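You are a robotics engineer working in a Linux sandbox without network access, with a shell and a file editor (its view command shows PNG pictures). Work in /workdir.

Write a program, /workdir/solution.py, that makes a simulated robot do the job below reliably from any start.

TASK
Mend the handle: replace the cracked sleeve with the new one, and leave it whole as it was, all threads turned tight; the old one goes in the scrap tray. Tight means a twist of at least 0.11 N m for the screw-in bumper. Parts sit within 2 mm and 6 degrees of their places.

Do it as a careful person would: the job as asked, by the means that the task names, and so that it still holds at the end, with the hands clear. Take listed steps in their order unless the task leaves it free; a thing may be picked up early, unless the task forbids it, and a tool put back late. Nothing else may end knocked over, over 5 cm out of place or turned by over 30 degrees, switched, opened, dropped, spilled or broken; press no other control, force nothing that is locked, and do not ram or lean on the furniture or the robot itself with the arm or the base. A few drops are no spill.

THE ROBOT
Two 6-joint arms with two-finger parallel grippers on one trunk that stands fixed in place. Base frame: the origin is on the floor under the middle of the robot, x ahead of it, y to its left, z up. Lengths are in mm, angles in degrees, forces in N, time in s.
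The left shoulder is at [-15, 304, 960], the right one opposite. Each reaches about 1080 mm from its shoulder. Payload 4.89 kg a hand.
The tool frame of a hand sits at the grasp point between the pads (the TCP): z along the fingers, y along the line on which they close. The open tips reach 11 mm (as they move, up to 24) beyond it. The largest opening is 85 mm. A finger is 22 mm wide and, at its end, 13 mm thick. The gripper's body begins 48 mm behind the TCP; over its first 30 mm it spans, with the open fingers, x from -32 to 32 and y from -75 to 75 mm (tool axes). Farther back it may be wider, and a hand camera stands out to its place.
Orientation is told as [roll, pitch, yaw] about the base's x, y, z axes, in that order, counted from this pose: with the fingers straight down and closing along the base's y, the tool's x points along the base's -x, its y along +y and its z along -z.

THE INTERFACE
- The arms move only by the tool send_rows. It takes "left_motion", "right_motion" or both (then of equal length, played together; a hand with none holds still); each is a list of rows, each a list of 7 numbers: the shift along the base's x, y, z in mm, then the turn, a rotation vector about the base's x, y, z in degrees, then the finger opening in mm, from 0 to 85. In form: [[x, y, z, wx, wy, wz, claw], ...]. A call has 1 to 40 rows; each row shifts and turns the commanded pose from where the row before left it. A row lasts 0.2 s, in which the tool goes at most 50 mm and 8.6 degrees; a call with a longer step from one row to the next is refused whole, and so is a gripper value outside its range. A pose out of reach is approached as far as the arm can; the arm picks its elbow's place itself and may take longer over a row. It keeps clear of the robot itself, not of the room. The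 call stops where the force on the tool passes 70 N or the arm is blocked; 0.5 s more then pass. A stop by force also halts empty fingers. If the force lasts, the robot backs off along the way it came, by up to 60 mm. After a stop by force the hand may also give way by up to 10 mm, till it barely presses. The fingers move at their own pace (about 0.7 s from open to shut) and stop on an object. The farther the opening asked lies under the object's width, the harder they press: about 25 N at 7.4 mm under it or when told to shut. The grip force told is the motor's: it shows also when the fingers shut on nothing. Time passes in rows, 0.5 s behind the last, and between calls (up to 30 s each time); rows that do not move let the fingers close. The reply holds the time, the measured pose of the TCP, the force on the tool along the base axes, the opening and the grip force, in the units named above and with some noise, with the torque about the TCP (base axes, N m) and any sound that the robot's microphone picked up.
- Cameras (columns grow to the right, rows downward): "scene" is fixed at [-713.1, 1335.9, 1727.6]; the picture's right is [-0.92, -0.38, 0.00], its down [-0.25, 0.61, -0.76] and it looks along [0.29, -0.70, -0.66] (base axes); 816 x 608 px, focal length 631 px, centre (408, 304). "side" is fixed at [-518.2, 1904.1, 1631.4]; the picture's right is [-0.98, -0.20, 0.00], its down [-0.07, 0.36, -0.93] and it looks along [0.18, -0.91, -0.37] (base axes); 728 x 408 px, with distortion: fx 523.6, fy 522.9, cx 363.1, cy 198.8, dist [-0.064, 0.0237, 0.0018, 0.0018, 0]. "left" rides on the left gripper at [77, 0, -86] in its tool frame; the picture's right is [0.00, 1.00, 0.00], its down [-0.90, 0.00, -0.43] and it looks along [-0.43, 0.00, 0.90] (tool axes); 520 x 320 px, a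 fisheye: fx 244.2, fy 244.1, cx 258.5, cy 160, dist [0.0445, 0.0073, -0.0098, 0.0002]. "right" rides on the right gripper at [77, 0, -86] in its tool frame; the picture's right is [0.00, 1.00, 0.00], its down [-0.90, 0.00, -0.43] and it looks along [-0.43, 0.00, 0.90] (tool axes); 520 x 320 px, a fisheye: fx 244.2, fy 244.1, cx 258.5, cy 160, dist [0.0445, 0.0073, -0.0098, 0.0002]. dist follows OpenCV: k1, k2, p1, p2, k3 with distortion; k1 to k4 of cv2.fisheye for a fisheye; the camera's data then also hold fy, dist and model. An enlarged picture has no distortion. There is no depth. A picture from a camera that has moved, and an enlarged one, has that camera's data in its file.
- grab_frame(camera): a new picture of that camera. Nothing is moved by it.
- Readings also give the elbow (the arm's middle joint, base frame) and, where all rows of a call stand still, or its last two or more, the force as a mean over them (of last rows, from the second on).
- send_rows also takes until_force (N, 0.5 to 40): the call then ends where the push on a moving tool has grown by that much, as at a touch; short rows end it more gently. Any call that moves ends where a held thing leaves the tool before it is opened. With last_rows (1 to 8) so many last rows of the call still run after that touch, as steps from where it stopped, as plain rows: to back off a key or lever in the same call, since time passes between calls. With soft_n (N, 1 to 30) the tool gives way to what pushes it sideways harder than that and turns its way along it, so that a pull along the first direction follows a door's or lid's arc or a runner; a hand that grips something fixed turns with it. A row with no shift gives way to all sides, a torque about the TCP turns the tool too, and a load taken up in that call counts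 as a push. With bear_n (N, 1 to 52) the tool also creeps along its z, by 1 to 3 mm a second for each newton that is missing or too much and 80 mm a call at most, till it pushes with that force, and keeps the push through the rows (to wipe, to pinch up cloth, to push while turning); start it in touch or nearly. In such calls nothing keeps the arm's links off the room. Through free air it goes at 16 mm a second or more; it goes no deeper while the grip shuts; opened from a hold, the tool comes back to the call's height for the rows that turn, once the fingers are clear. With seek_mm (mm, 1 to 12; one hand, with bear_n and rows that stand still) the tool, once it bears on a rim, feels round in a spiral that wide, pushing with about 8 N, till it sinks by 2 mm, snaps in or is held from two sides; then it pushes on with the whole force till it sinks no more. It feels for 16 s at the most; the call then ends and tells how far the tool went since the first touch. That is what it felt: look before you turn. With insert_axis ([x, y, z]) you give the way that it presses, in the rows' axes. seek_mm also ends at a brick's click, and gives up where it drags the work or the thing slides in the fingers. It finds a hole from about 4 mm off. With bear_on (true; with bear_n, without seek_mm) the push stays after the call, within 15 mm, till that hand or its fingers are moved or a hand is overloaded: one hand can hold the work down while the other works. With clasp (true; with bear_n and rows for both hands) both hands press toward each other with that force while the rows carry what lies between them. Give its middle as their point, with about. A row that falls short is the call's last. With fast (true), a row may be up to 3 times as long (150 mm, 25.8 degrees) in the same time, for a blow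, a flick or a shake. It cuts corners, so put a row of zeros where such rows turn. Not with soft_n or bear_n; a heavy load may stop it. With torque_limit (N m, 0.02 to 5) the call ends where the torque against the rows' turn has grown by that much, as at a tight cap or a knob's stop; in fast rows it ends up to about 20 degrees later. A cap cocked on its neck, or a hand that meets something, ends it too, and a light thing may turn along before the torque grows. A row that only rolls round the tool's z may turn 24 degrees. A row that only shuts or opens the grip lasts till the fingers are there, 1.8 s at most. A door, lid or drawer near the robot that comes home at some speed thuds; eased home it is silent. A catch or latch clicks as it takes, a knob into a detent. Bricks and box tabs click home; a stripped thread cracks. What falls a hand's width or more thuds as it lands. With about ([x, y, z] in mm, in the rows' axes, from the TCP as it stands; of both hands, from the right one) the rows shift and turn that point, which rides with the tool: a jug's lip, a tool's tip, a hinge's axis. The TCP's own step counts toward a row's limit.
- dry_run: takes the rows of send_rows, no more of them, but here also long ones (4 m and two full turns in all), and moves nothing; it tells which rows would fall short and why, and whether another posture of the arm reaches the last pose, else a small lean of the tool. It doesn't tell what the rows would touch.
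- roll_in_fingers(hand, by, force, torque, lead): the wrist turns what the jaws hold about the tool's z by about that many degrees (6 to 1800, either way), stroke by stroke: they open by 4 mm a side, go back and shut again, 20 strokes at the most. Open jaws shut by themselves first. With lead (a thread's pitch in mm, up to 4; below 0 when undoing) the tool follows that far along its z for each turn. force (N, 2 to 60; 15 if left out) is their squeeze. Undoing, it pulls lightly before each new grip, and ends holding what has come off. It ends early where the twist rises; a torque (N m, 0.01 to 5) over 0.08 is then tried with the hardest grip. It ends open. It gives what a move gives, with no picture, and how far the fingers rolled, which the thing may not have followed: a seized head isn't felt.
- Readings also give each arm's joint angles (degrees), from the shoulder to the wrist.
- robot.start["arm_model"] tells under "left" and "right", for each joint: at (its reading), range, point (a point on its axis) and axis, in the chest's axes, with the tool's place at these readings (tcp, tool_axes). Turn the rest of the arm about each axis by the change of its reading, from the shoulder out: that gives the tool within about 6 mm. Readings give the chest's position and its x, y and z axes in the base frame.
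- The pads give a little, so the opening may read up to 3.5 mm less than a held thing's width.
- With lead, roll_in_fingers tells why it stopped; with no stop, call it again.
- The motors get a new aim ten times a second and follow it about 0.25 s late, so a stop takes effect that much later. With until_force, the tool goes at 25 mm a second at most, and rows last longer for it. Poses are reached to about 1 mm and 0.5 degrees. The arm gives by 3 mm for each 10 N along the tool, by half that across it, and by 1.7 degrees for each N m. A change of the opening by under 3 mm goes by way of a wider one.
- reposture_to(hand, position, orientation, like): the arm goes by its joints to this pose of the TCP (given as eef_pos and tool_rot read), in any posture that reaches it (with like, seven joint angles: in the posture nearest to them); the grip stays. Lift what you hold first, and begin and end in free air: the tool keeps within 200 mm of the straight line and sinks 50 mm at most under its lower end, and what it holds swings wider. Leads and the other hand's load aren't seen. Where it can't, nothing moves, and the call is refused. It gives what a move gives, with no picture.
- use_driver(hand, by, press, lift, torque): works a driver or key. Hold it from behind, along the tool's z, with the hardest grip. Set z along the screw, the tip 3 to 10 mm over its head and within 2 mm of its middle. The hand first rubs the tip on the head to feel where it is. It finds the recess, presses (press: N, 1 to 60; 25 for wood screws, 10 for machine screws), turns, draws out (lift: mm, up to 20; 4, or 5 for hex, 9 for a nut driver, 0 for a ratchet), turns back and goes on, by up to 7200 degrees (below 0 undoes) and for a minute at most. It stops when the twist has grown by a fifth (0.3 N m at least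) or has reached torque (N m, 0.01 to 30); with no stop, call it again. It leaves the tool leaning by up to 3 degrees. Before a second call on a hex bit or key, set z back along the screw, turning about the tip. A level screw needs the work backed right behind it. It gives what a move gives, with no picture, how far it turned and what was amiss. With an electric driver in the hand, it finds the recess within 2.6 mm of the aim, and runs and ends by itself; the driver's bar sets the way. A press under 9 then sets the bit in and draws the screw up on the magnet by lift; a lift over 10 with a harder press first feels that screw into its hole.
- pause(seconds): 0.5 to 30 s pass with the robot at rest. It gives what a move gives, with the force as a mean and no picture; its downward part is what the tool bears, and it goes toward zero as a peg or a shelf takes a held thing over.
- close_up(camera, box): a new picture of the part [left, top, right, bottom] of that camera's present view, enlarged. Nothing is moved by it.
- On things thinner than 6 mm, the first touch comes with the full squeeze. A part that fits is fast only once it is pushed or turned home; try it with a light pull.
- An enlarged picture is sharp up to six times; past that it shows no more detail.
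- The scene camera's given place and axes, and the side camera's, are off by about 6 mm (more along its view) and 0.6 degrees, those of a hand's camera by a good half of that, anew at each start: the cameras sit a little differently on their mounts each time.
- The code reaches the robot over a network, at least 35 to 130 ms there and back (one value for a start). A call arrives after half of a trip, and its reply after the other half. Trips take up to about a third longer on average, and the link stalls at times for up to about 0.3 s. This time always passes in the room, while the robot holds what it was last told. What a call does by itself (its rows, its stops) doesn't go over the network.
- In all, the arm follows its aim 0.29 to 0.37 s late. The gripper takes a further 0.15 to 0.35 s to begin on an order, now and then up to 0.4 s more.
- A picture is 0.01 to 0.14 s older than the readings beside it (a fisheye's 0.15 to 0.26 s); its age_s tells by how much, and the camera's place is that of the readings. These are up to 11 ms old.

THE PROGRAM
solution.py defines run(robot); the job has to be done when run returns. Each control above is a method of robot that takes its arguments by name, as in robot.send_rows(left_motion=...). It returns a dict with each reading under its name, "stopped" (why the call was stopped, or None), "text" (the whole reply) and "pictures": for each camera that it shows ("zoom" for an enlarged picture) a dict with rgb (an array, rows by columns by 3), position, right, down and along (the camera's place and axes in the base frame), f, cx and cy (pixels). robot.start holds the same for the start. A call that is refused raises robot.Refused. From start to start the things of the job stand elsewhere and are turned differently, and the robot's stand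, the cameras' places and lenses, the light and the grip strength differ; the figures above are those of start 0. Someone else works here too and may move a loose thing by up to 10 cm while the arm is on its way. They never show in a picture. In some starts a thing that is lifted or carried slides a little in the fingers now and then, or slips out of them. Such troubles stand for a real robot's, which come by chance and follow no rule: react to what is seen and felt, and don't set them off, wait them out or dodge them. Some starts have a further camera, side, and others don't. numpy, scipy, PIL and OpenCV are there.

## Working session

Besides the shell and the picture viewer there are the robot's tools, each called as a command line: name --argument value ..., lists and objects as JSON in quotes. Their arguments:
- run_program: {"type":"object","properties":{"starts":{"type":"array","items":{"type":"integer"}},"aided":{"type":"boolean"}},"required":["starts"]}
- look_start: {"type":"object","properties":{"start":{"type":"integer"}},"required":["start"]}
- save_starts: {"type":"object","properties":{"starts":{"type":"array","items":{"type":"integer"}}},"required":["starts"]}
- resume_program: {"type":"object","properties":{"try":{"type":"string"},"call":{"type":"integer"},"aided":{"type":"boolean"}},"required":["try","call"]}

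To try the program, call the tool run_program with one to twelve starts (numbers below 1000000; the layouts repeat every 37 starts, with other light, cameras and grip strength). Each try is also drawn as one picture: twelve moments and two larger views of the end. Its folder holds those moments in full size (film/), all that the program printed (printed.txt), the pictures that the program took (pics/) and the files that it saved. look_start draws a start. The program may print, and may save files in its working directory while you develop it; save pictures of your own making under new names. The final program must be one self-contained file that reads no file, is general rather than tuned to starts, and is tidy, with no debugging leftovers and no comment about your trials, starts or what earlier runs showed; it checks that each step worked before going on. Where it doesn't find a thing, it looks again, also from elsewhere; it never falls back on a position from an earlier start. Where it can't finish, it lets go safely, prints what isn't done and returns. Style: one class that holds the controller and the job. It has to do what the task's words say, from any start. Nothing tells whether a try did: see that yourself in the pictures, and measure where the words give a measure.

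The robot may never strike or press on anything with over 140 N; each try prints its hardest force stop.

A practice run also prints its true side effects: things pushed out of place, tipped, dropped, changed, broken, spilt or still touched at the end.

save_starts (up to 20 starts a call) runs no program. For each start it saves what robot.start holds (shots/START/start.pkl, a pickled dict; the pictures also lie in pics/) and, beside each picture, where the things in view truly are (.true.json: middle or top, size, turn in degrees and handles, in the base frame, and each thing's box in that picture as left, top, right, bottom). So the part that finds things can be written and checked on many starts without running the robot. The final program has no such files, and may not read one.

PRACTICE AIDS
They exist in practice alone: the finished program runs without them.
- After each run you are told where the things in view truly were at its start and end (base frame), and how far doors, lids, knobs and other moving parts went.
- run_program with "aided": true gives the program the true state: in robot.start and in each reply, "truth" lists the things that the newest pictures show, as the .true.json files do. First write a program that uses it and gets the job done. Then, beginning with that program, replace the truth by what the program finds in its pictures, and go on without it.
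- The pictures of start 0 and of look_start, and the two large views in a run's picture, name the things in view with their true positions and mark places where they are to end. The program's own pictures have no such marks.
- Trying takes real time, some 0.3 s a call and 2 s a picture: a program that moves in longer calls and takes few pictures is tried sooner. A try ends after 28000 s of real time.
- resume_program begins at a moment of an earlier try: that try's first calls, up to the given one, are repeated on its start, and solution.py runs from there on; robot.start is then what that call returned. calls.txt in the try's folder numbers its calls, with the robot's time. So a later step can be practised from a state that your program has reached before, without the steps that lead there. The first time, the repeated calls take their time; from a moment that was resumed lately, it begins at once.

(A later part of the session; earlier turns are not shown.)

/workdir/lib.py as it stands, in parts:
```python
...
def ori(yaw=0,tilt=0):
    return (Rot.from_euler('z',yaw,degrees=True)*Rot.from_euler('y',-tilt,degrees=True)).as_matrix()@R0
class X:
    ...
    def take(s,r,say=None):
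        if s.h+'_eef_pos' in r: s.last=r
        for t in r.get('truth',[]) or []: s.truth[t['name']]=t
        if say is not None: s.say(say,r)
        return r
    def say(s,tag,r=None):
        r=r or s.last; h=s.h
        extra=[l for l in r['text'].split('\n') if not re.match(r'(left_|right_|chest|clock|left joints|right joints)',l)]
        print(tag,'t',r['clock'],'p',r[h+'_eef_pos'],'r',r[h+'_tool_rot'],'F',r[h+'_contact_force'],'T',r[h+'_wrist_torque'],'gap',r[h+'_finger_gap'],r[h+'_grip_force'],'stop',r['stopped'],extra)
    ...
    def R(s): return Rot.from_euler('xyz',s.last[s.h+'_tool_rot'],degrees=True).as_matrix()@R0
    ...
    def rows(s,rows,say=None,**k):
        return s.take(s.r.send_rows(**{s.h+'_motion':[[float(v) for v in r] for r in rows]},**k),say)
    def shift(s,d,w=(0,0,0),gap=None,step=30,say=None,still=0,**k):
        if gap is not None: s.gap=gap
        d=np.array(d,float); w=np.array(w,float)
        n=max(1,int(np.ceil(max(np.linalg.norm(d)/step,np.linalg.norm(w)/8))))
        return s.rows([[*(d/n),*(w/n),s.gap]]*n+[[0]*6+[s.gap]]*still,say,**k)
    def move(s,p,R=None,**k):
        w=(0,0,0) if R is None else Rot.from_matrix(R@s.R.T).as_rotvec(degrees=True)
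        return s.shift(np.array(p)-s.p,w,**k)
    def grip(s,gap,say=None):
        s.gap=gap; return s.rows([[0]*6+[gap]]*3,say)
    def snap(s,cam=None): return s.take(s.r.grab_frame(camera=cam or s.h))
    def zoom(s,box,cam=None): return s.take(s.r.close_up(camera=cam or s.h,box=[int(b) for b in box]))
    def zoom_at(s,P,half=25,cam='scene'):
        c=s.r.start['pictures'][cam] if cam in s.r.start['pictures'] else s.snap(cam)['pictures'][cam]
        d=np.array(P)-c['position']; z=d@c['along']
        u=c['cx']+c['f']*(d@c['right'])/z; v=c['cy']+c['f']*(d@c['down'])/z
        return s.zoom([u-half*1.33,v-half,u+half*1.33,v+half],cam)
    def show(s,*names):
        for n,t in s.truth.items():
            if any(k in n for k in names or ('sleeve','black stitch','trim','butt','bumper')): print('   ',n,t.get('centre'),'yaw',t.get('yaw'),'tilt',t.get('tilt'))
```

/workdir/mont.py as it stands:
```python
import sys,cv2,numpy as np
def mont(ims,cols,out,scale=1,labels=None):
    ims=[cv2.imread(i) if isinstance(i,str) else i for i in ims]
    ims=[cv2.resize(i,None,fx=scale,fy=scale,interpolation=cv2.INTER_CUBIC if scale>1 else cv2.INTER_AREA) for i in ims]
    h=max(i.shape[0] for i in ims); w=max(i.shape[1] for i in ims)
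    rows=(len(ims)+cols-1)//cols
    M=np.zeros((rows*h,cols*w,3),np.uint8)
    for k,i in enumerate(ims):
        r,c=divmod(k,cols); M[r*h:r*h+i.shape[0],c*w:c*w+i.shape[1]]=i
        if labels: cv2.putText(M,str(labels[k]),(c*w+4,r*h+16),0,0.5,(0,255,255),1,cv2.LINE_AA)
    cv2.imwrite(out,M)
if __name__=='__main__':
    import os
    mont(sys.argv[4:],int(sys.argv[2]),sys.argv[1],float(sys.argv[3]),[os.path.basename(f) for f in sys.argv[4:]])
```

View /workdir/v/a.png

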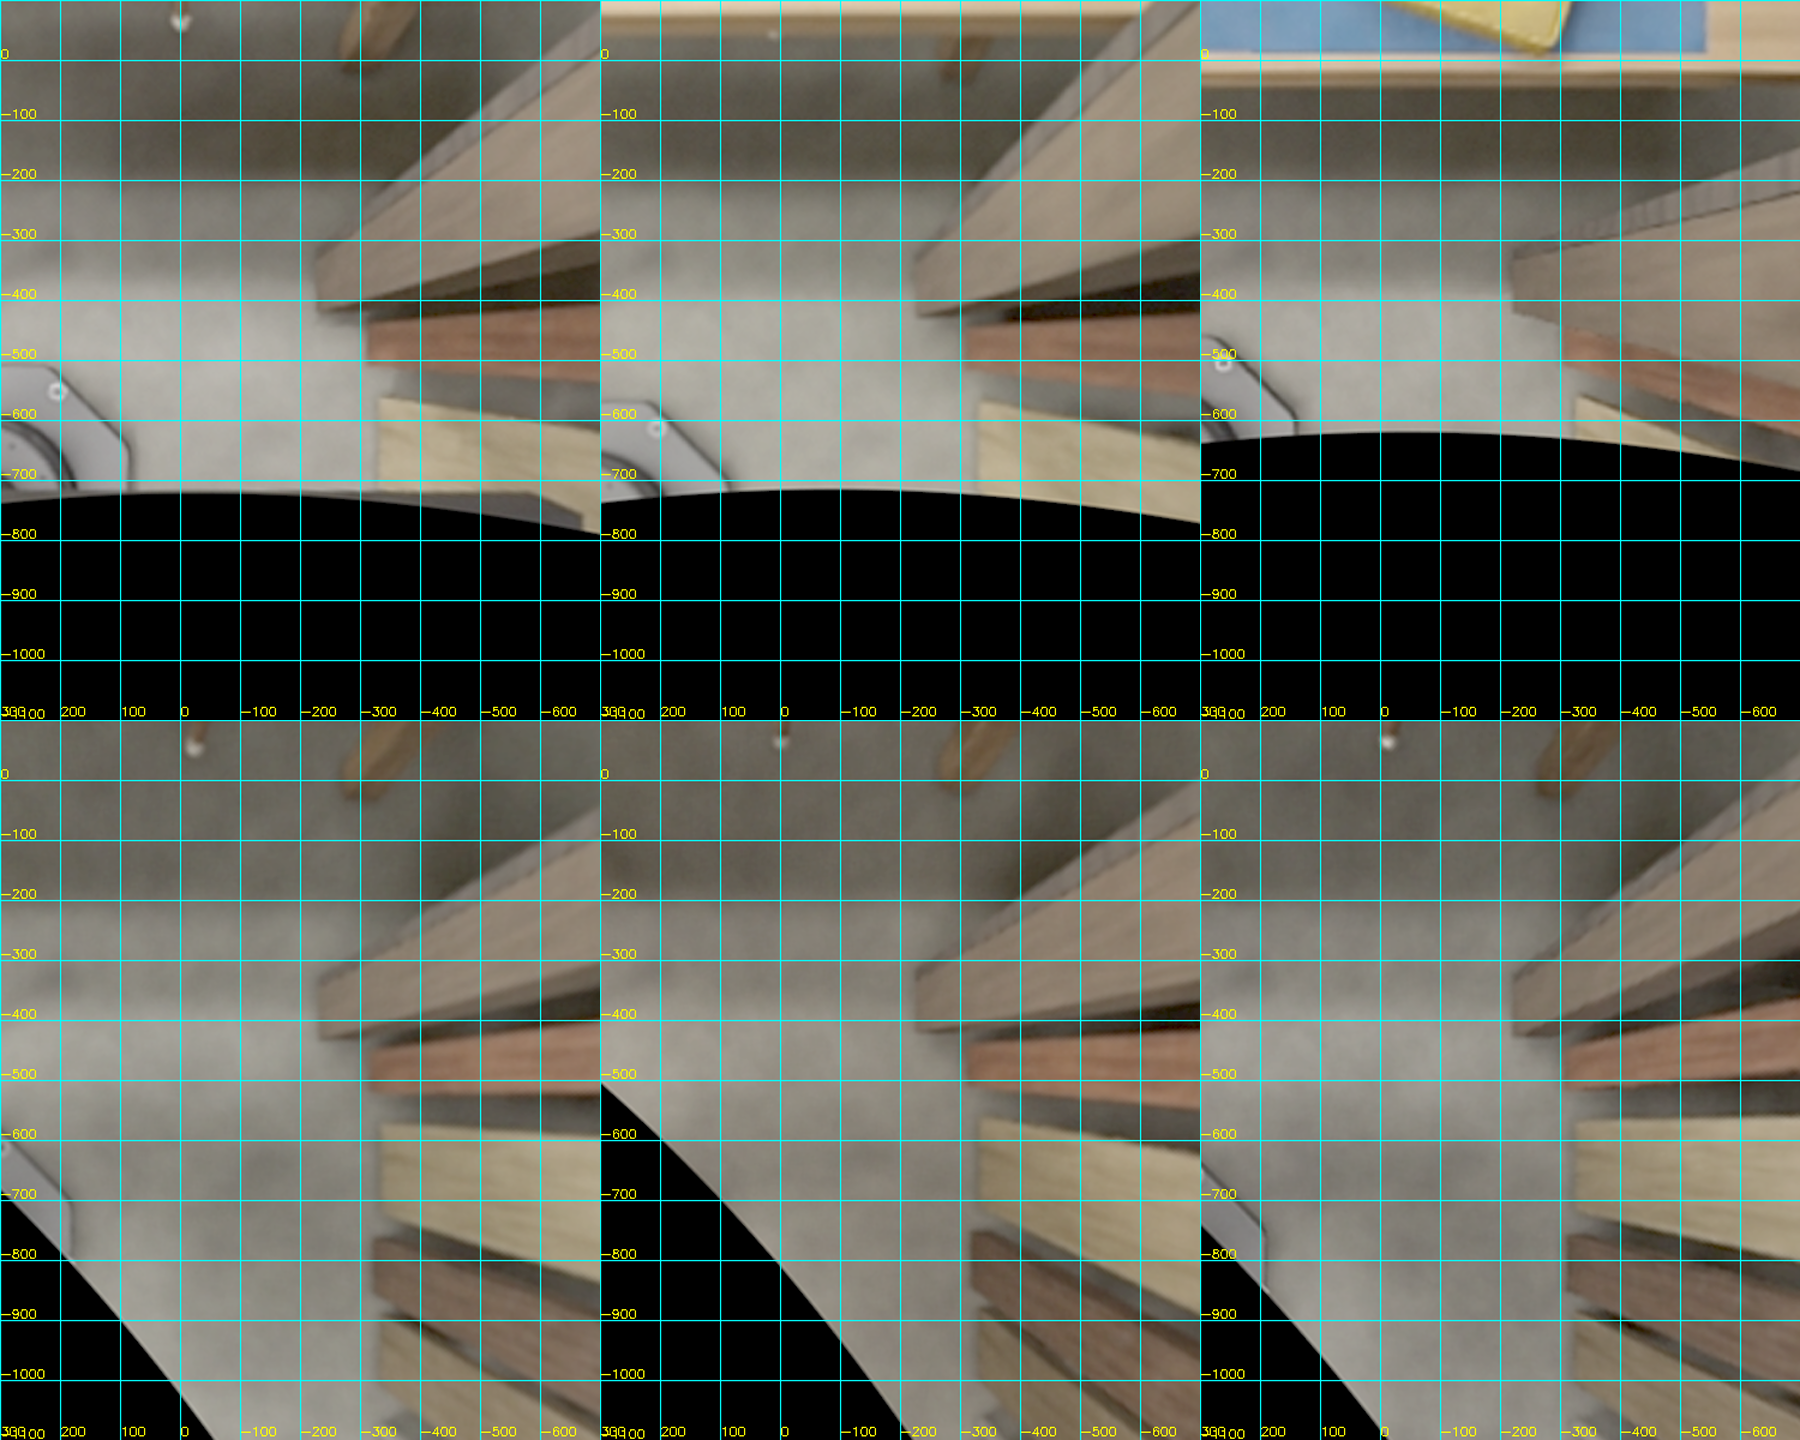

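View /workdir/v/b.png

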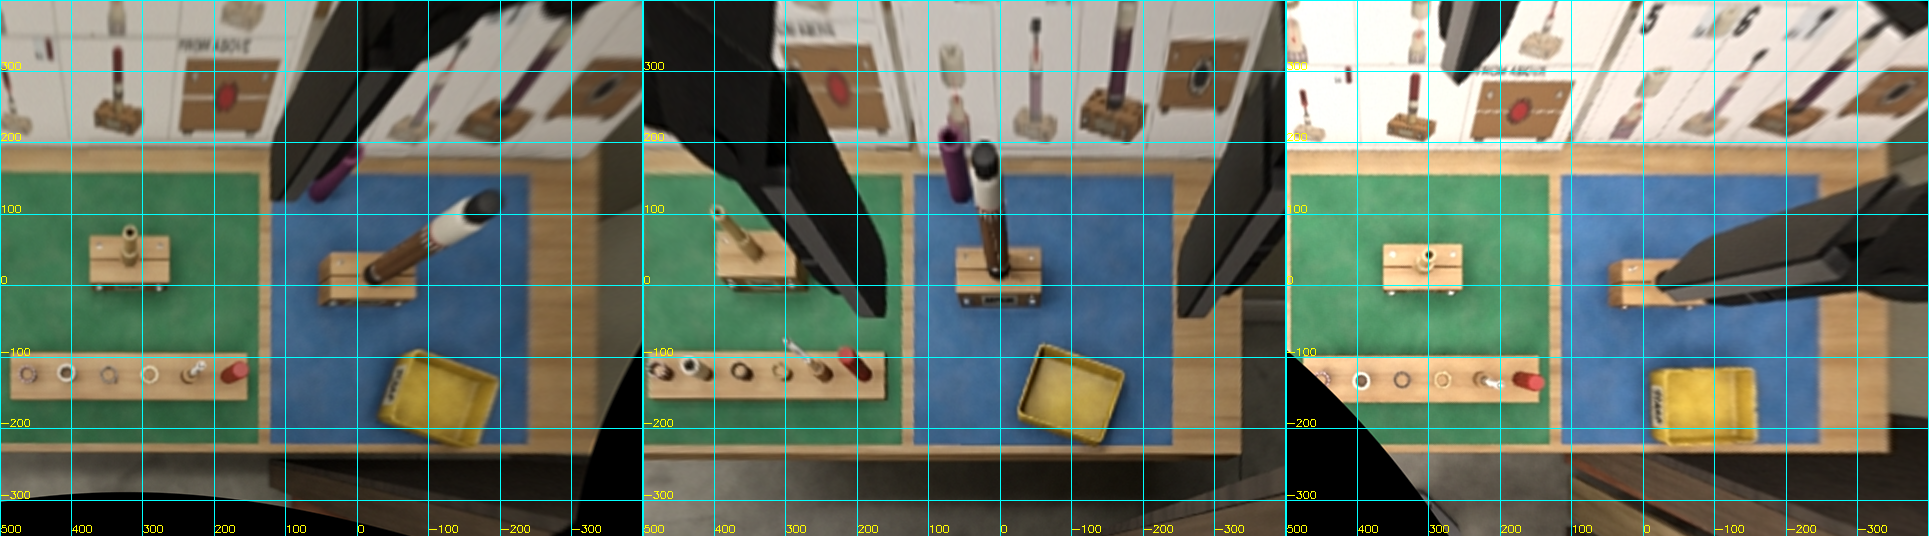

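```bash
cd /workdir; tail -14 runs/005_start0/calls.txt; cat > e2.py <<'E'
def run(robot):
    x=X(robot,'right'); x.gap=38
    x.say('start')
    for i in range(3):
        r=x.take(robot.roll_in_fingers(hand='right',by=-1800,lead=-1.5),'roll'); x.snap(); x.show('bumper'); x.zoom_at([733,-310,880])
        if x.last['right_grip_force']>3: break
    x.gap=20
    x.shift([0,0,15],step=3,still=2,say='up'); x.snap(); x.show(); x.zoom_at([733,-310,900])
    x.shift([0,0,35],step=5,still=2,say='up'); x.snap(); x.show(); x.zoom_at([733,-310,900])
E
cat lib.py e2.py > solution.py
```

```text
26 66.6 s send_rows
27 66.7 s grab_frame
28 66.8 s close_up
29 68.6 s send_rows
30 68.7 s grab_frame
31 70.7 s send_rows
32 70.8 s grab_frame
33 70.9 s close_up
34 108.7 s roll_in_fingers
35 108.8 s grab_frame
36 108.9 s close_up
37 176.9 s roll_in_fingers
38 177.0 s grab_frame
39 177.2 s close_up
```

resume_program --try "runs/005_start0" --call 48 --aided true

```text
refused: call: 1 to 39 in that try
```

resume_program --try "runs/005_start0" --call 37 --aided true

```text
start 0: the program ran to its end; ended at 84 s after 12 calls; force stops 0; side effects: none; picture: runs/006_start0/film.png
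truly, at the start (base frame, mm): sleeve middle [824.0, -313.0, 772.0], turned -81.0 degrees; black stitch ring middle [733.0, -310.0, 853.0], turned -90.0 degrees; cream butt cap middle [733.0, -310.0, 872.0], turned -90.0 degrees; screw-in bumper middle [733.0, -310.0, 875.0], turned -90.0 degrees; cracked sleeve middle [733.0, -310.0, 818.0], turned -90.0 degrees; scrap tray top [763.0, -450.0, 744.0], turned -90.0 degrees; nickel joint pin middle [603.0, -71.0, 788.0], turned -90.0 degrees; brass joint ring middle [603.0, -17.0, 760.0], turned -90.0 degrees; black joint ring middle [603.0, 37.0, 760.0], turned -90.0 degrees; red joint protector middle [603.0, -125.0, 774.0], turned -90.0 degrees; cream joint collar middle [603.0, 91.0, 766.0], turned -90.0 degrees; joint parts board middle [603.0, 10.0, 755.0], turned -90.0 degrees; purple stitch ring middle [603.0, 145.0, 761.0], turned -90.0 degrees
truly, at the end (base frame, mm): sleeve middle [824.0, -313.0, 772.0], turned -81.0 degrees; black stitch ring middle [733.0, -310.0, 853.0], turned -90.0 degrees; red trim ring middle [733.0, -310.0, 858.0], turned -90.0 degrees; cream butt cap middle [733.0, -310.0, 872.0], turned -90.0 degrees; screw-in bumper middle [733.0, -310.0, 875.0], turned -90.0 degrees; cracked sleeve middle [733.0, -310.0, 818.0], turned -90.0 degrees; scrap tray top [763.0, -450.0, 744.0], turned -90.0 degrees; handle leaflet middle [964.0, -412.0, 873.0], turned -90.0 degrees; scrap tray middle [763.0, -450.0, 754.0], turned -90.0 degrees; red joint protector middle [603.0, -125.0, 774.0], turned -90.0 degrees; nickel joint pin middle [603.0, -71.0, 788.0], turned -90.0 degrees; brass joint ring middle [603.0, -17.0, 760.0], turned -90.0 degrees; black joint ring middle [603.0, 37.0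, 760.0], turned -90.0 degrees; cream joint collar middle [603.0, 91.0, 766.0], turned -90.0 degrees; joint parts board middle [603.0, 10.0, 755.0], turned -90.0 degrees; purple stitch ring middle [603.0, 145.0, 761.0], turned -90.0 degrees
start t 75.5 p [761.2, -297.2, 966.6] r [0.3, 0.8, -0.2] F [-0.7, -0.1, 0.9] T [0.01, 0.02, 0.0] gap 0.1 20.1 stop the jaws are shut, and hold nothing ['hardest press of base, trunk or arm so far: 47 N', 'stops so far: 9', 'fingers rolled: 0.0', 'strokes: 0', 'stopped: the jaws are shut, and hold nothing']
roll t 77.8 p [761.2, -297.2, 966.6] r [0.3, 0.8, -0.2] F [1.1, 0.1, 0.1] T [0.01, 0.02, -0.01] gap 0.1 20.2 stop the jaws are shut, and hold nothing ['hardest press of base, trunk or arm so far: 47 N', 'stops so far: 9', 'fingers rolled: 0.0', 'strokes: 0', 'stopped: the jaws are shut, and hold nothing']
    screw-in bumper [733.0, -310.0, 875.0] yaw -90.0 tilt 0
up t 80.3 p [761.6, -296.4, 980.6] r [0.3, 0.8, -0.2] F [0.0, 0.3, 0.4] T [0.0, -0.01, 0.0] gap 19.9 0.2 stop None ['hardest press of base, trunk or arm so far: 47 N', 'stops so far: 9']
    sleeve [824.0, -313.0, 772.0] yaw -81.0 tilt 0
    black stitch ring [733.0, -310.0, 853.0] yaw -90.0 tilt 0
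    cream butt cap [733.0, -310.0, 872.0] yaw -90.0 tilt 0
    screw-in bumper [733.0, -310.0, 875.0] yaw -90.0 tilt 0
    cracked sleeve [733.0, -310.0, 818.0] yaw -90.0 tilt 0
    red trim ring [733.0, -310.0, 858.0] yaw -90.0 tilt 0
up t 83.2 p [761.3, -296.0, 1015.3] r [0.3, 0.8, -0.2] F [0.0, -0.1, 0.4] T [-0.02, -0.01, 0.02] gap 19.9 0.1 stop None ['hardest press of base, trunk or arm so far: 47 N', 'stops so far: 9']
    sleeve [824.0, -313.0, 772.0] yaw -81.0 tilt 0
    black stitch ring [733.0, -310.0, 853.0] yaw -90.0 tilt 0
    cream butt cap [733.0, -310.0, 872.0] yaw -90.0 tilt 0
    screw-in bumper [733.0, -310.0, 875.0] yaw -90.0 tilt 0
    cracked sleeve [733.0, -310.0, 818.0] yaw -90.0 tilt 0
    red trim ring [733.0, -310.0, 858.0] yaw -90.0 tilt 0
```

```bash
cd /workdir; d=$(ls -d runs/* | tail -1); echo $d; cat $d/calls.txt | tail -20; python3 mont.py v/a.png 4 0.55 $d/pics/*_zoom.png
```

```text
runs/006_start0
30 68.6 s grab_frame
31 70.3 s send_rows
32 70.4 s grab_frame
33 70.5 s close_up
34 73.1 s roll_in_fingers
35 73.2 s grab_frame
36 73.3 s close_up
37 75.5 s roll_in_fingers
38 77.8 s roll_in_fingers
39 77.8 s grab_frame
40 78.0 s grab_frame
41 78.1 s close_up
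42 80.3 s send_rows
43 80.4 s grab_frame
44 80.5 s grab_frame
45 80.7 s close_up
46 83.2 s send_rows
47 83.3 s grab_frame
48 83.5 s grab_frame
49 83.6 s close_up
```

View /workdir/v/a.png

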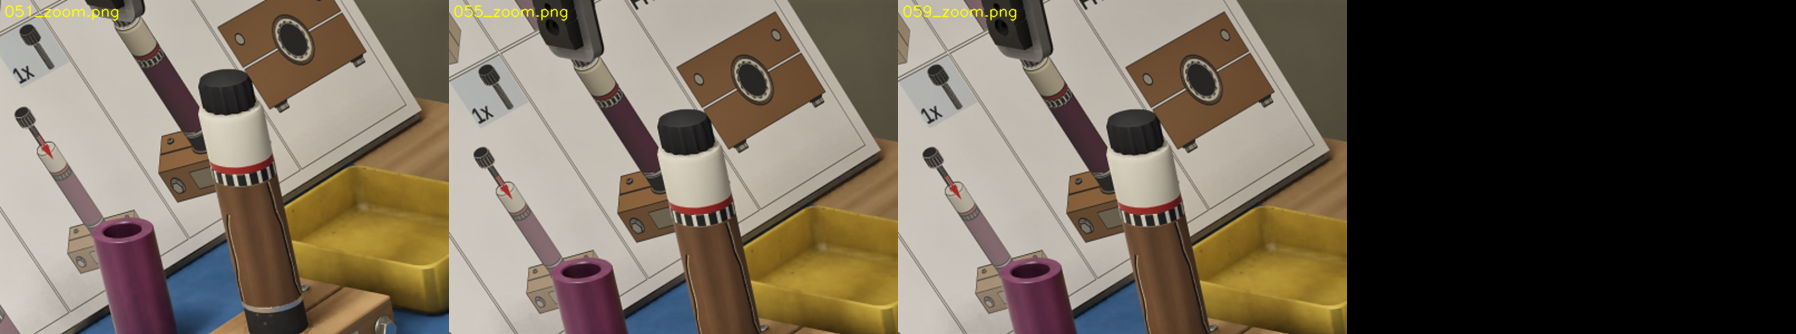

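```bash
cd /workdir; sed -i "s/say=None,still=0/say=None,still=2/; s/if not re.match(r'(left_|right_|chest|clock|left joints|right joints)',l)/if not re.match(r'(left_|right_|chest|clock|left joints|right joints|stops so|stopped)',l)/" lib.py; cat > e2.py <<'E'
def run(robot):
    x=X(robot,'right')
    x.move([500,-280,1080],ori(0),say='a',gap=45)
    x.move([733,-310,960],ori(0),say='over')
    x.move([733,-310,909.5],ori(0),say='down')
    for i in range(4):
        r=x.take(robot.roll_in_fingers(hand='right',by=-1800,lead=-1.5),'roll'); x.snap(); x.show('bumper')
        if x.last['right_grip_force']>3: break
    x.zoom_at([733,-310,880])
    x.gap=20
    x.shift([0,0,15],step=3,still=2,say='up'); x.snap(); x.show(); x.zoom_at([733,-310,900])
    x.shift([0,0,35],step=5,still=2,say='up'); x.snap(); x.show(); x.zoom_at([733,-310,900])
E
cat lib.py e2.py > solution.py
```

```text
(no output)
```

run_program --starts '[0]' --aided true

```text
start 0: the program ran to its end; ended at 225 s after 18 calls; force stops 0; side effects: butt bumper is still touched; picture: runs/007_start0/film.png
truly, at the start (base frame, mm): sleeve middle [824.0, -313.0, 772.0], turned -81.0 degrees; black stitch ring middle [733.0, -310.0, 853.0], turned -90.0 degrees; cream butt cap middle [733.0, -310.0, 872.0], turned -90.0 degrees; screw-in bumper middle [733.0, -310.0, 875.0], turned -90.0 degrees; cracked sleeve middle [733.0, -310.0, 818.0], turned -90.0 degrees; scrap tray top [763.0, -450.0, 744.0], turned -90.0 degrees; nickel joint pin middle [603.0, -71.0, 788.0], turned -90.0 degrees; brass joint ring middle [603.0, -17.0, 760.0], turned -90.0 degrees; black joint ring middle [603.0, 37.0, 760.0], turned -90.0 degrees; red joint protector middle [603.0, -125.0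, 774.0], turned -90.0 degrees; cream joint collar middle [603.0, 91.0, 766.0], turned -90.0 degrees; joint parts board middle [603.0, 10.0, 755.0], turned -90.0 degrees; purple stitch ring middle [603.0, 145.0, 761.0], turned -90.0 degrees
truly, at the end (base frame, mm): sleeve middle [824.0, -313.0, 772.0], turned -81.0 degrees; black stitch ring middle [733.0, -310.0, 853.0], turned -90.0 degrees; red trim ring middle [733.0, -310.0, 858.0], turned -90.0 degrees; cream butt cap middle [733.0, -310.0, 872.0], turned -90.0 degrees; screw-in bumper middle [734.0, -310.0, 940.0], turned -118.0 degrees; cracked sleeve middle [733.0, -310.0, 818.0], turned -90.0 degrees; scrap tray top [763.0, -450.0, 744.0], turned -90.0 degrees; scrap tray middle [763.0, -450.0, 754.0], turned -90.0 degrees; handle leaflet middle [964.0, -412.0, 873.0], turned -90.0 degrees; red joint protector middle [603.0, -125.0, 774.0], turned -90.0 degrees; nickel joint pin middle [603.0, -71.0, 788.0], turned -90.0 degrees; brass joint ring middle [603.0, -17.0, 760.0], turned -90.0 degrees; black joint ring middle [603.0, 37.0, 760.0], turned -90.0 degrees; cream joint collar middle [603.0, 91.0, 766.0], turned -90.0 degrees; joint parts board middle [603.0, 10.0, 755.0], turned -90.0 degrees; purple stitch ring middle [603.0, 145.0, 761.0], turned -90.0 degrees
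a t 2.6 p [499.8, -280.8, 1078.2] r [-0.1, -0.1, 0.0] F [0.4, 0.3, -0.5] T [-0.01, 0.02, -0.02] gap 45.3 0.1 stop None []
over t 5.5 p [732.8, -309.7, 961.3] r [-0.1, -0.1, 0.0] F [1.3, 0.1, 0.2] T [0.01, 0.03, -0.01] gap 45.3 0.0 stop None []
down t 7.0 p [735.8, -309.5, 908.2] r [-0.1, -0.1, 0.0] F [-0.1, -0.1, 0.5] T [0.02, 0.0, -0.02] gap 45.3 0.0 stop None []
roll t 74.6 p [732.8, -309.6, 912.3] r [1.0, -0.6, 150.1] F [0.3, 0.4, -0.1] T [0.0, 0.0, 0.0] gap 38.9 0.0 stop None ['fingers rolled: -870.0', 'strokes: 6']
    screw-in bumper [733.0, -310.0, 878.0] yaw 61.0 tilt 0
roll t 137.7 p [732.8, -310.7, 915.5] r [0.9, -0.1, 149.9] F [-0.3, 0.0, -0.2] T [0.01, -0.01, 0.03] gap 38.9 0.1 stop None ['fingers rolled: -720.0', 'strokes: 5']
    screw-in bumper [733.0, -310.0, 882.0] yaw 61.0 tilt 0
roll t 201.4 p [731.9, -310.9, 917.9] r [-0.4, -0.1, 150.1] F [-0.5, -0.4, 0.5] T [0.0, 0.01, 0.01] gap 38.9 0.0 stop None ['fingers rolled: -720.0', 'strokes: 5']
    screw-in bumper [733.0, -310.0, 884.0] yaw 62.0 tilt 0
roll t 219.3 p [733.1, -309.9, 923.6] r [-0.2, -0.4, 150.0] F [0.3, 0.6, -0.7] T [0.03, 0.02, -0.01] gap 25.9 25.1 stop it has come off its thread and is still held ['fingers rolled: -180.0', 'strokes: 2']
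    screw-in bumper [733.0, -310.0, 890.0] yaw -118.0 tilt 1
up t 221.6 p [732.5, -310.5, 939.0] r [-0.2, -0.4, 150.0] F [1.0, -0.2, 0.0] T [0.01, -0.01, 0.0] gap 25.9 15.3 stop None []
    sleeve [824.0, -313.0, 772.0] yaw -81.0 tilt 0
    black stitch ring [733.0, -310.0, 853.0] yaw -90.0 tilt 0
    cream butt cap [733.0, -310.0, 872.0] yaw -90.0 tilt 0
    screw-in bumper [733.0, -310.0, 905.0] yaw -118.0 tilt 1
    cracked sleeve [733.0, -310.0, 818.0] yaw -90.0 tilt 0
    red trim ring [733.0, -310.0, 858.0] yaw -90.0 tilt 0
up t 224.4 p [733.5, -310.3, 973.9] r [-0.2, -0.4, 150.0] F [1.1, 0.2, 0.1] T [-0.01, 0.02, -0.03] gap 25.9 15.5 stop None []
    sleeve [824.0, -313.0, 772.0] yaw -81.0 tilt 0
    black stitch ring [733.0, -310.0, 853.0] yaw -90.0 tilt 0
    cream butt cap [733.0, -310.0, 872.0] yaw -90.0 tilt 0
    screw-in bumper [734.0, -310.0, 940.0] yaw -118.0 tilt 1
    cracked sleeve [733.0, -310.0, 818.0] yaw -90.0 tilt 0
    red trim ring [733.0, -310.0, 858.0] yaw -90.0 tilt 0
```

```bash
cd /workdir; d=$(ls -d runs/* | tail -1); echo $d; cat $d/calls.txt | tail -20; head -8 $d/printed.txt; python3 mont.py v/a.png 3 0.7 $d/pics/*_zoom.png $d/pics/*_right.png
```

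```text
runs/007_start0
1 2.6 s send_rows
2 5.5 s send_rows
3 7.0 s send_rows
4 74.6 s roll_in_fingers
5 74.7 s grab_frame
6 137.7 s roll_in_fingers
7 137.8 s grab_frame
8 201.4 s roll_in_fingers
9 201.6 s grab_frame
10 219.3 s roll_in_fingers
11 219.4 s grab_frame
12 219.5 s close_up
13 221.6 s send_rows
14 221.7 s grab_frame
15 221.8 s close_up
16 224.4 s send_rows
17 224.5 s grab_frame
18 224.6 s close_up
a t 2.6 p [499.8, -280.8, 1078.2] r [-0.1, -0.1, 0.0] F [0.4, 0.3, -0.5] T [-0.01, 0.02, -0.02] gap 45.3 0.1 stop None []
over t 5.5 p [732.8, -309.7, 961.3] r [-0.1, -0.1, 0.0] F [1.3, 0.1, 0.2] T [0.01, 0.03, -0.01] gap 45.3 0.0 stop None []
down t 7.0 p [735.8, -309.5, 908.2] r [-0.1, -0.1, 0.0] F [-0.1, -0.1, 0.5] T [0.02, 0.0, -0.02] gap 45.3 0.0 stop None []
roll t 74.6 p [732.8, -309.6, 912.3] r [1.0, -0.6, 150.1] F [0.3, 0.4, -0.1] T [0.0, 0.0, 0.0] gap 38.9 0.0 stop None ['fingers rolled: -870.0', 'strokes: 6']
    screw-in bumper [733.0, -310.0, 878.0] yaw 61.0 tilt 0
roll t 137.7 p [732.8, -310.7, 915.5] r [0.9, -0.1, 149.9] F [-0.3, 0.0, -0.2] T [0.01, -0.01, 0.03] gap 38.9 0.1 stop None ['fingers rolled: -720.0', 'strokes: 5']
    screw-in bumper [733.0, -310.0, 882.0] yaw 61.0 tilt 0
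roll t 201.4 p [731.9, -310.9, 917.9] r [-0.4, -0.1, 150.1] F [-0.5, -0.4, 0.5] T [0.0, 0.01, 0.01] gap 38.9 0.0 stop None ['fingers rolled: -720.0', 'strokes: 5']
```

View /workdir/v/a.png

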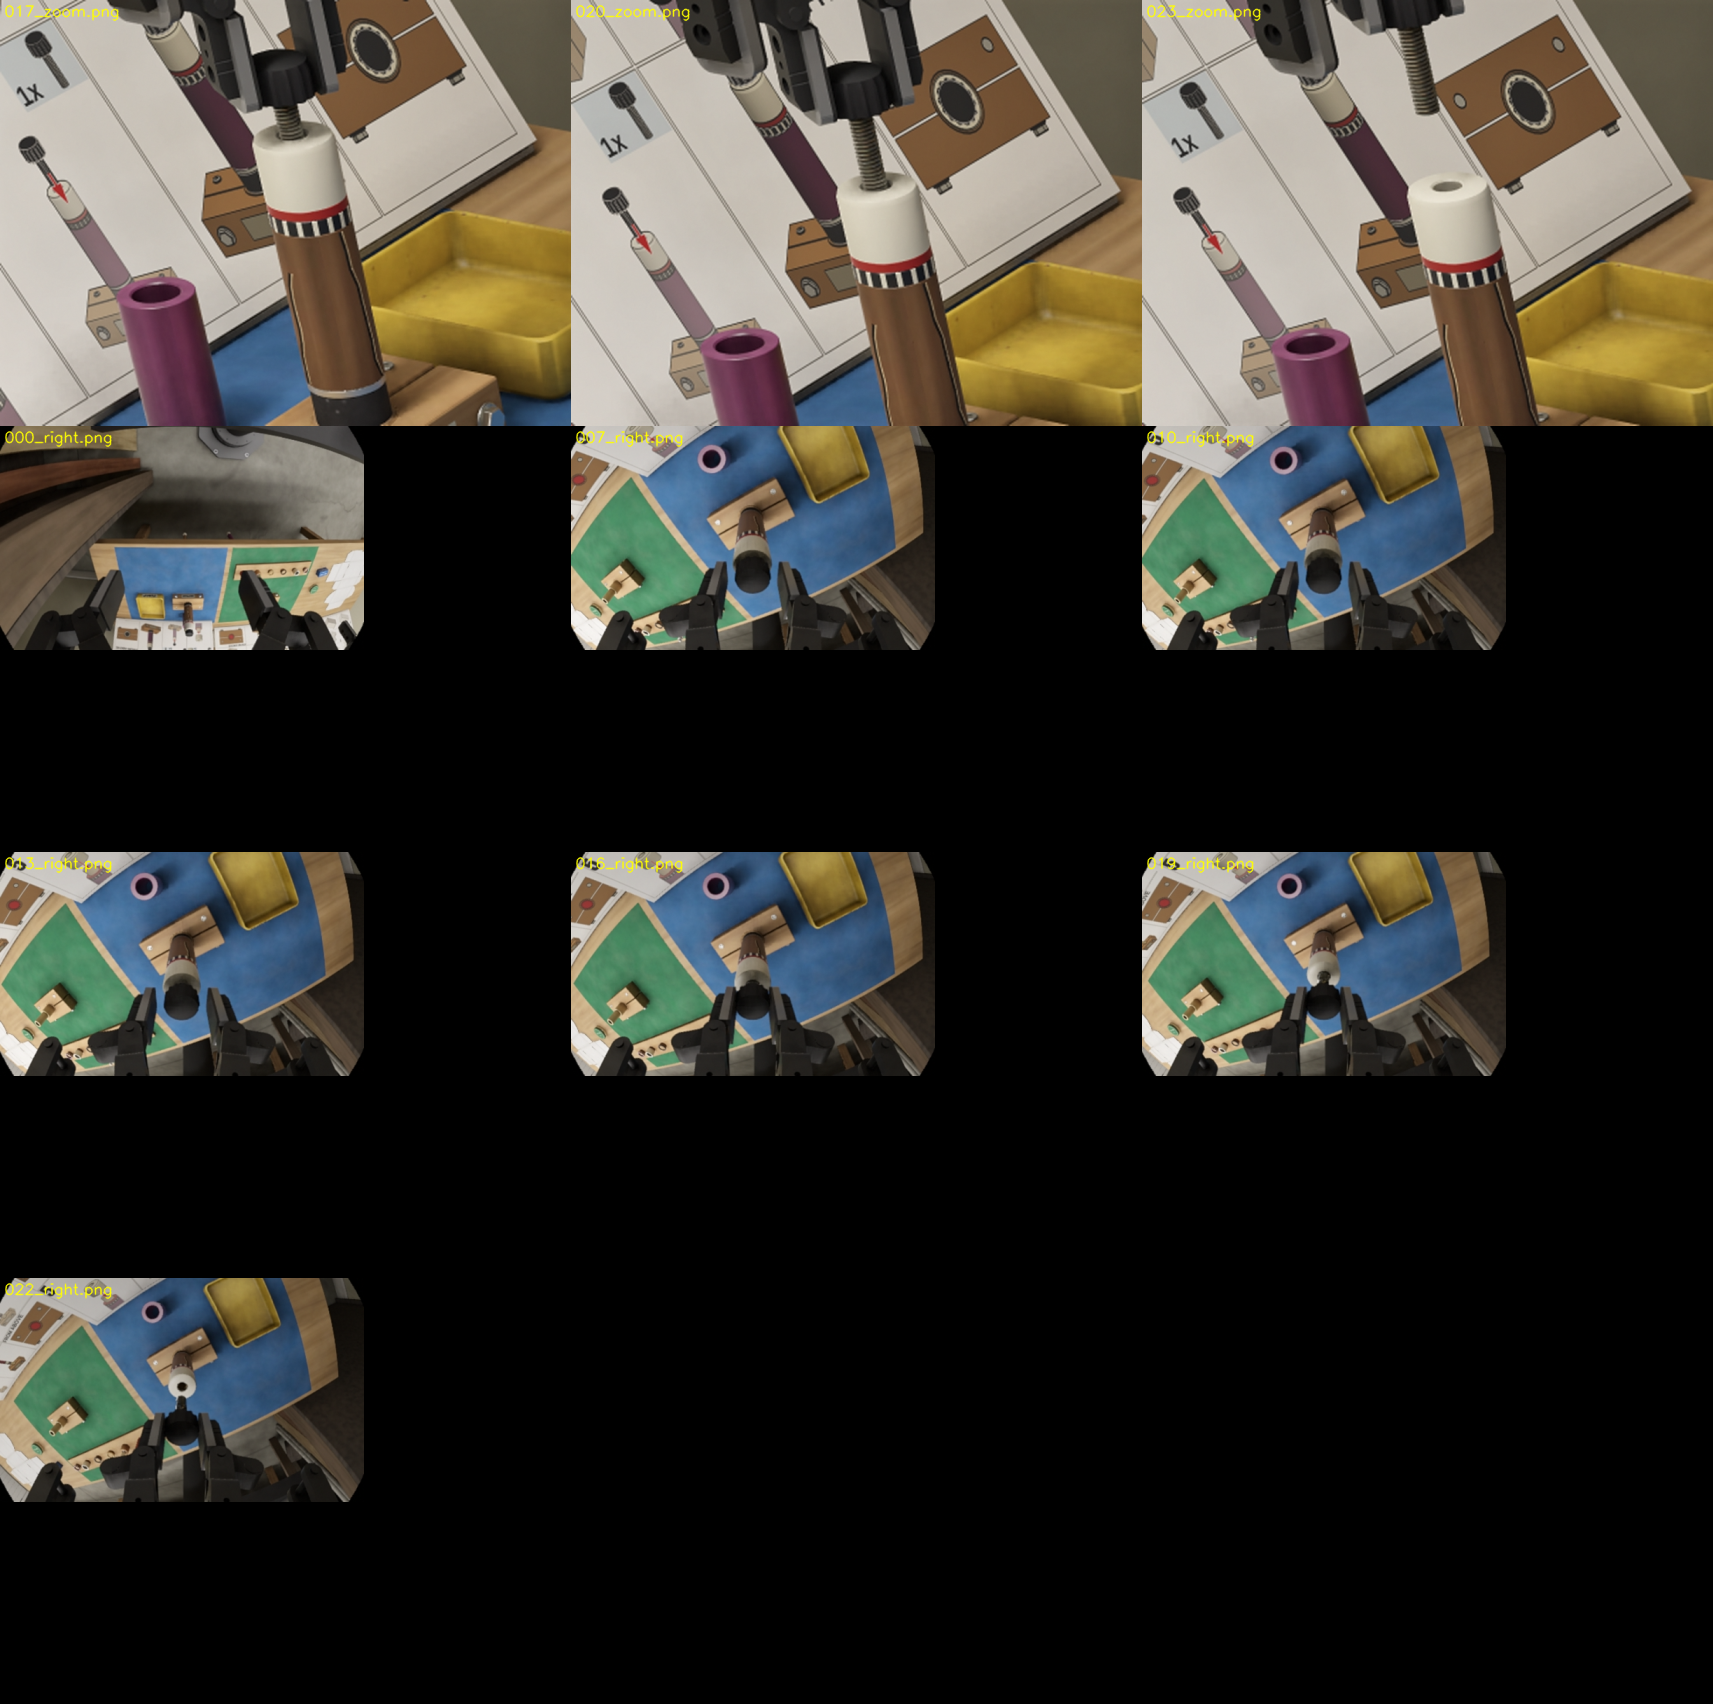

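```bash
cd /workdir; cat >> lib.py <<'E'
    def exact(s,p,R=None,say=None,tol=0.4,**k):
        s.move(p,R,**k)
        for i in range(4):
            if np.linalg.norm(s.p-p)<tol: break
            s.move(p,R,still=1)
        if say: s.say(say+' n=%d'%i)
    def spin(s,deg,dz=0,say=None,**k):
        n=int(np.ceil(abs(deg)/23.5)); ax=-s.R[:,2]
        return s.rows([[0,0,dz/n,*(ax*deg/n),s.gap]]*n,say,**k)
E
cat > e3.py <<'E'
def run(robot):
    x=X(robot,'right'); x.gap=18.5
    x.spin(-150,say='spin')
    x.move([733,-310,930],ori(0),say='down')
    for i in range(3): x.rows([[0]*6+[x.gap]]*2,'still')
    x.exact([733,-310,926],ori(0),say='ex')
    x.shift([0,0,-15],step=1,until_force=3,say='touch',still=0); x.snap(); x.show('bump')
    x.grip(45,'open'); x.snap(); x.show('bump')
    x.exact([733,-310,874],ori(0),say='ex'); x.snap(); x.zoom_at([733,-310,870])
    x.grip(23,'grip'); x.snap(); x.show(); x.zoom_at([733,-310,870])
    x.shift([0,0,5],step=1,say='up'); x.snap(); x.show()
    x.shift([0,0,10],step=2,say='up'); x.snap(); x.show(); x.zoom_at([733,-310,880])
    x.shift([0,0,35],step=4,say='up'); x.snap(); x.show(); x.zoom_at([733,-310,890]); x.zoom([200,120,320,240])
E
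cat lib.py e3.py > solution.py
```

```text
(no output)
```

resume_program --try "runs/007_start0" --call 16 --aided true

```text
start 0: the program ran to its end; ended at 299 s after 37 calls; force stops 0; side effects: butt stitch is still touched; butt red is still touched; butt cap is still touched; picture: runs/008_start0/film.png
truly, at the start (base frame, mm): sleeve middle [824.0, -313.0, 772.0], turned -81.0 degrees; black stitch ring middle [733.0, -310.0, 853.0], turned -90.0 degrees; cream butt cap middle [733.0, -310.0, 872.0], turned -90.0 degrees; screw-in bumper middle [733.0, -310.0, 875.0], turned -90.0 degrees; cracked sleeve middle [733.0, -310.0, 818.0], turned -90.0 degrees; scrap tray top [763.0, -450.0, 744.0], turned -90.0 degrees; nickel joint pin middle [603.0, -71.0, 788.0], turned -90.0 degrees; brass joint ring middle [603.0, -17.0, 760.0], turned -90.0 degrees; black joint ring middle [603.0, 37.0, 760.0], turned -90.0 degrees; red joint protector middle [603.0, -125.0, 774.0], turned -90.0 degrees; cream joint collar middle [603.0, 91.0, 766.0], turned -90.0 degrees; joint parts board middle [603.0, 10.0, 755.0], turned -90.0 degrees; purple stitch ring middle [603.0, 145.0, 761.0], turned -90.0 degrees
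truly, at the end (base frame, mm): sleeve middle [824.0, -313.0, 772.0], turned -81.0 degrees; black stitch ring middle [733.0, -311.0, 904.0], turned -90.0 degrees; red trim ring middle [733.0, -311.0, 909.0], turned -90.0 degrees; cream butt cap middle [733.0, -311.0, 923.0], turned -90.0 degrees; screw-in bumper middle [733.0, -310.0, 925.0], turned 62.0 degrees; cracked sleeve middle [733.0, -310.0, 818.0], turned -90.0 degrees; scrap tray top [763.0, -450.0, 744.0], turned -90.0 degrees; scrap tray middle [763.0, -450.0, 754.0], turned -90.0 degrees; handle leaflet middle [964.0, -412.0, 873.0], turned -90.0 degrees; red joint protector middle [603.0, -125.0, 774.0], turned -90.0 degrees; nickel joint pin middle [603.0, -71.0, 788.0], turned -90.0 degrees; brass joint ring middle [603.0, -17.0, 760.0], turned -90.0 degrees; black joint ring middle [603.0, 37.0, 760.0], turned -90.0 degrees; cream joint collar middle [603.0, 91.0, 766.0], turned -90.0 degrees; joint parts board middle [603.0, 10.0, 755.0], turned -90.0 degrees; purple stitch ring middle [603.0, 145.0, 761.0], turned -90.0 degrees
0.4, -0.4, 0.1] F [-3.4, 2.2, 4.7] T [0.02, 0.08, -0.02] gap 21.5 7.8 stop stopped in row 4 (right hand): the force on the tool changed by as much as was asked; the commanded pose now lies on the row's line, as far along as the tool got []
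    screw-in bumper [733.0, -310.0, 884.0] yaw 62.0 tilt 0
open t 281.1 p [734.1, -310.3, 932.5] r [-0.4, -0.4, 0.6] F [0.6, 0.1, -0.2] T [0.03, -0.01, -0.01] gap 44.7 0.1 stop None []
    screw-in bumper [733.0, -310.0, 884.0] yaw 61.0 tilt 0
ex n=3 t 287.4 p [733.0, -310.7, 873.2] r [0.1, -0.2, 0.2] F [0.6, -0.6, -0.3] T [-0.02, 0.02, 0.0] gap 44.7 0.1 stop None []
grip t 290.1 p [733.0, -310.6, 873.2] r [0.1, -0.2, 0.2] F [-0.5, 0.1, -0.2] T [-0.01, 0.01, -0.01] gap 31.2 24.7 stop None []
    sleeve [824.0, -313.0, 772.0] yaw -81.0 tilt 0
    black stitch ring [733.0, -310.0, 853.0] yaw -90.0 tilt 0
    cream butt cap [733.0, -310.0, 873.0] yaw -90.0 tilt 0
    screw-in bumper [733.0, -310.0, 884.0] yaw 61.0 tilt 0
    cracked sleeve [733.0, -310.0, 818.0] yaw -90.0 tilt 0
    red trim ring [733.0, -310.0, 858.0] yaw -90.0 tilt 0
up t 292.6 p [733.8, -311.9, 879.0] r [0.1, -0.2, 0.2] F [0.1, -0.3, -0.4] T [-0.02, 0.01, -0.03] gap 31.2 24.4 stop None []
    sleeve [824.0, -313.0, 772.0] yaw -81.0 tilt 0
    black stitch ring [733.0, -311.0, 858.0] yaw -90.0 tilt 0
    cream butt cap [733.0, -311.0, 878.0] yaw -90.0 tilt 0
    screw-in bumper [733.0, -310.0, 884.0] yaw 61.0 tilt 0
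    cracked sleeve [733.0, -310.0, 818.0] yaw -90.0 tilt 0
    red trim ring [733.0, -311.0, 863.0] yaw -90.0 tilt 0
up t 294.9 p [733.0, -309.9, 889.9] r [0.1, -0.2, 0.2] F [-0.3, 0.4, 0.6] T [0.0, 0.01, 0.01] gap 31.2 24.2 stop None []
    sleeve [824.0, -313.0, 772.0] yaw -81.0 tilt 0
    black stitch ring [733.0, -311.0, 868.0] yaw -90.0 tilt 0
    cream butt cap [733.0, -311.0, 888.0] yaw -90.0 tilt 0
    screw-in bumper [733.0, -310.0, 890.0] yaw 62.0 tilt 0
    cracked sleeve [733.0, -310.0, 818.0] yaw -90.0 tilt 0
    red trim ring [733.0, -311.0, 873.0] yaw -90.0 tilt 0
up t 298.2 p [733.0, -310.5, 924.2] r [0.1, -0.2, 0.2] F [-0.1, -0.4, -0.7] T [0.02, 0.02, -0.02] gap 31.2 24.9 stop None []
    sleeve [824.0, -313.0, 772.0] yaw -81.0 tilt 0
    black stitch ring [733.0, -311.0, 904.0] yaw -90.0 tilt 0
    cream butt cap [733.0, -311.0, 923.0] yaw -90.0 tilt 0
    screw-in bumper [733.0, -310.0, 925.0] yaw 62.0 tilt 0
    cracked sleeve [733.0, -310.0, 818.0] yaw -90.0 tilt 0
    red trim ring [733.0, -311.0, 909.0] yaw -90.0 tilt 0
```

```bash
cd /workdir; d=$(ls -d runs/* | tail -1); echo $d; cat $d/calls.txt | tail -2; head -12 $d/printed.txt; python3 mont.py v/a.png 3 0.7 $d/pics/*_zoom.png
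```

```text
runs/008_start0
52 298.6 s close_up
53 298.7 s close_up
spin t 261.2 p [733.5, -310.6, 977.1] r [-0.2, 0.2, -177.3] F [1.1, 0.1, 0.1] T [0.02, 0.0, -0.02] gap 18.5 0.1 stop None []
down t 266.9 p [733.9, -310.3, 933.6] r [0.0, 0.0, 0.0] F [2.4, 0.8, 5.6] T [0.06, -0.07, -0.02] gap 18.8 0.3 stop None []
still t 268.1 p [733.8, -310.3, 933.6] r [0.1, 0.0, 0.0] F [2.6, 0.1, 5.6] T [0.06, -0.05, -0.03] gap 18.8 0.6 stop None []
still t 269.2 p [733.8, -310.3, 933.6] r [0.1, 0.0, 0.0] F [2.0, 0.6, 5.5] T [0.06, -0.06, -0.06] gap 18.8 0.9 stop None []
still t 270.3 p [733.8, -310.3, 933.6] r [0.1, 0.0, 0.0] F [2.2, 0.3, 5.4] T [0.08, -0.06, 0.0] gap 18.8 0.7 stop None []
ex n=3 t 276.8 p [733.9, -310.2, 930.1] r [-0.3, -0.4, -0.1] F [6.6, -3.0, 51.1] T [-0.18, -0.1, 0.06] gap 23.2 10.9 stop None []
touch t 278.2 p [733.7, -310.5, 931.8] r [-0.4, -0.4, 0.1] F [-3.4, 2.2, 4.7] T [0.02, 0.08, -0.02] gap 21.5 7.8 stop stopped in row 4 (right hand): the force on the tool changed by as much as was asked; the commanded pose now lies on the row's line, as far along as the tool got []
    screw-in bumper [733.0, -310.0, 884.0] yaw 62.0 tilt 0
open t 281.1 p [734.1, -310.3, 932.5] r [-0.4, -0.4, 0.6] F [0.6, 0.1, -0.2] T [0.03, -0.01, -0.01] gap 44.7 0.1 stop None []
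    screw-in bumper [733.0, -310.0, 884.0] yaw 61.0 tilt 0
ex n=3 t 287.4 p [733.0, -310.7, 873.2] r [0.1, -0.2, 0.2] F [0.6, -0.6, -0.3] T [-0.02, 0.02, 0.0] gap 44.7 0.1 stop None []
grip t 290.1 p [733.0, -310.6, 873.2] r [0.1, -0.2, 0.2] F [-0.5, 0.1, -0.2] T [-0.01, 0.01, -0.01] gap 31.2 24.7 stop None []
```

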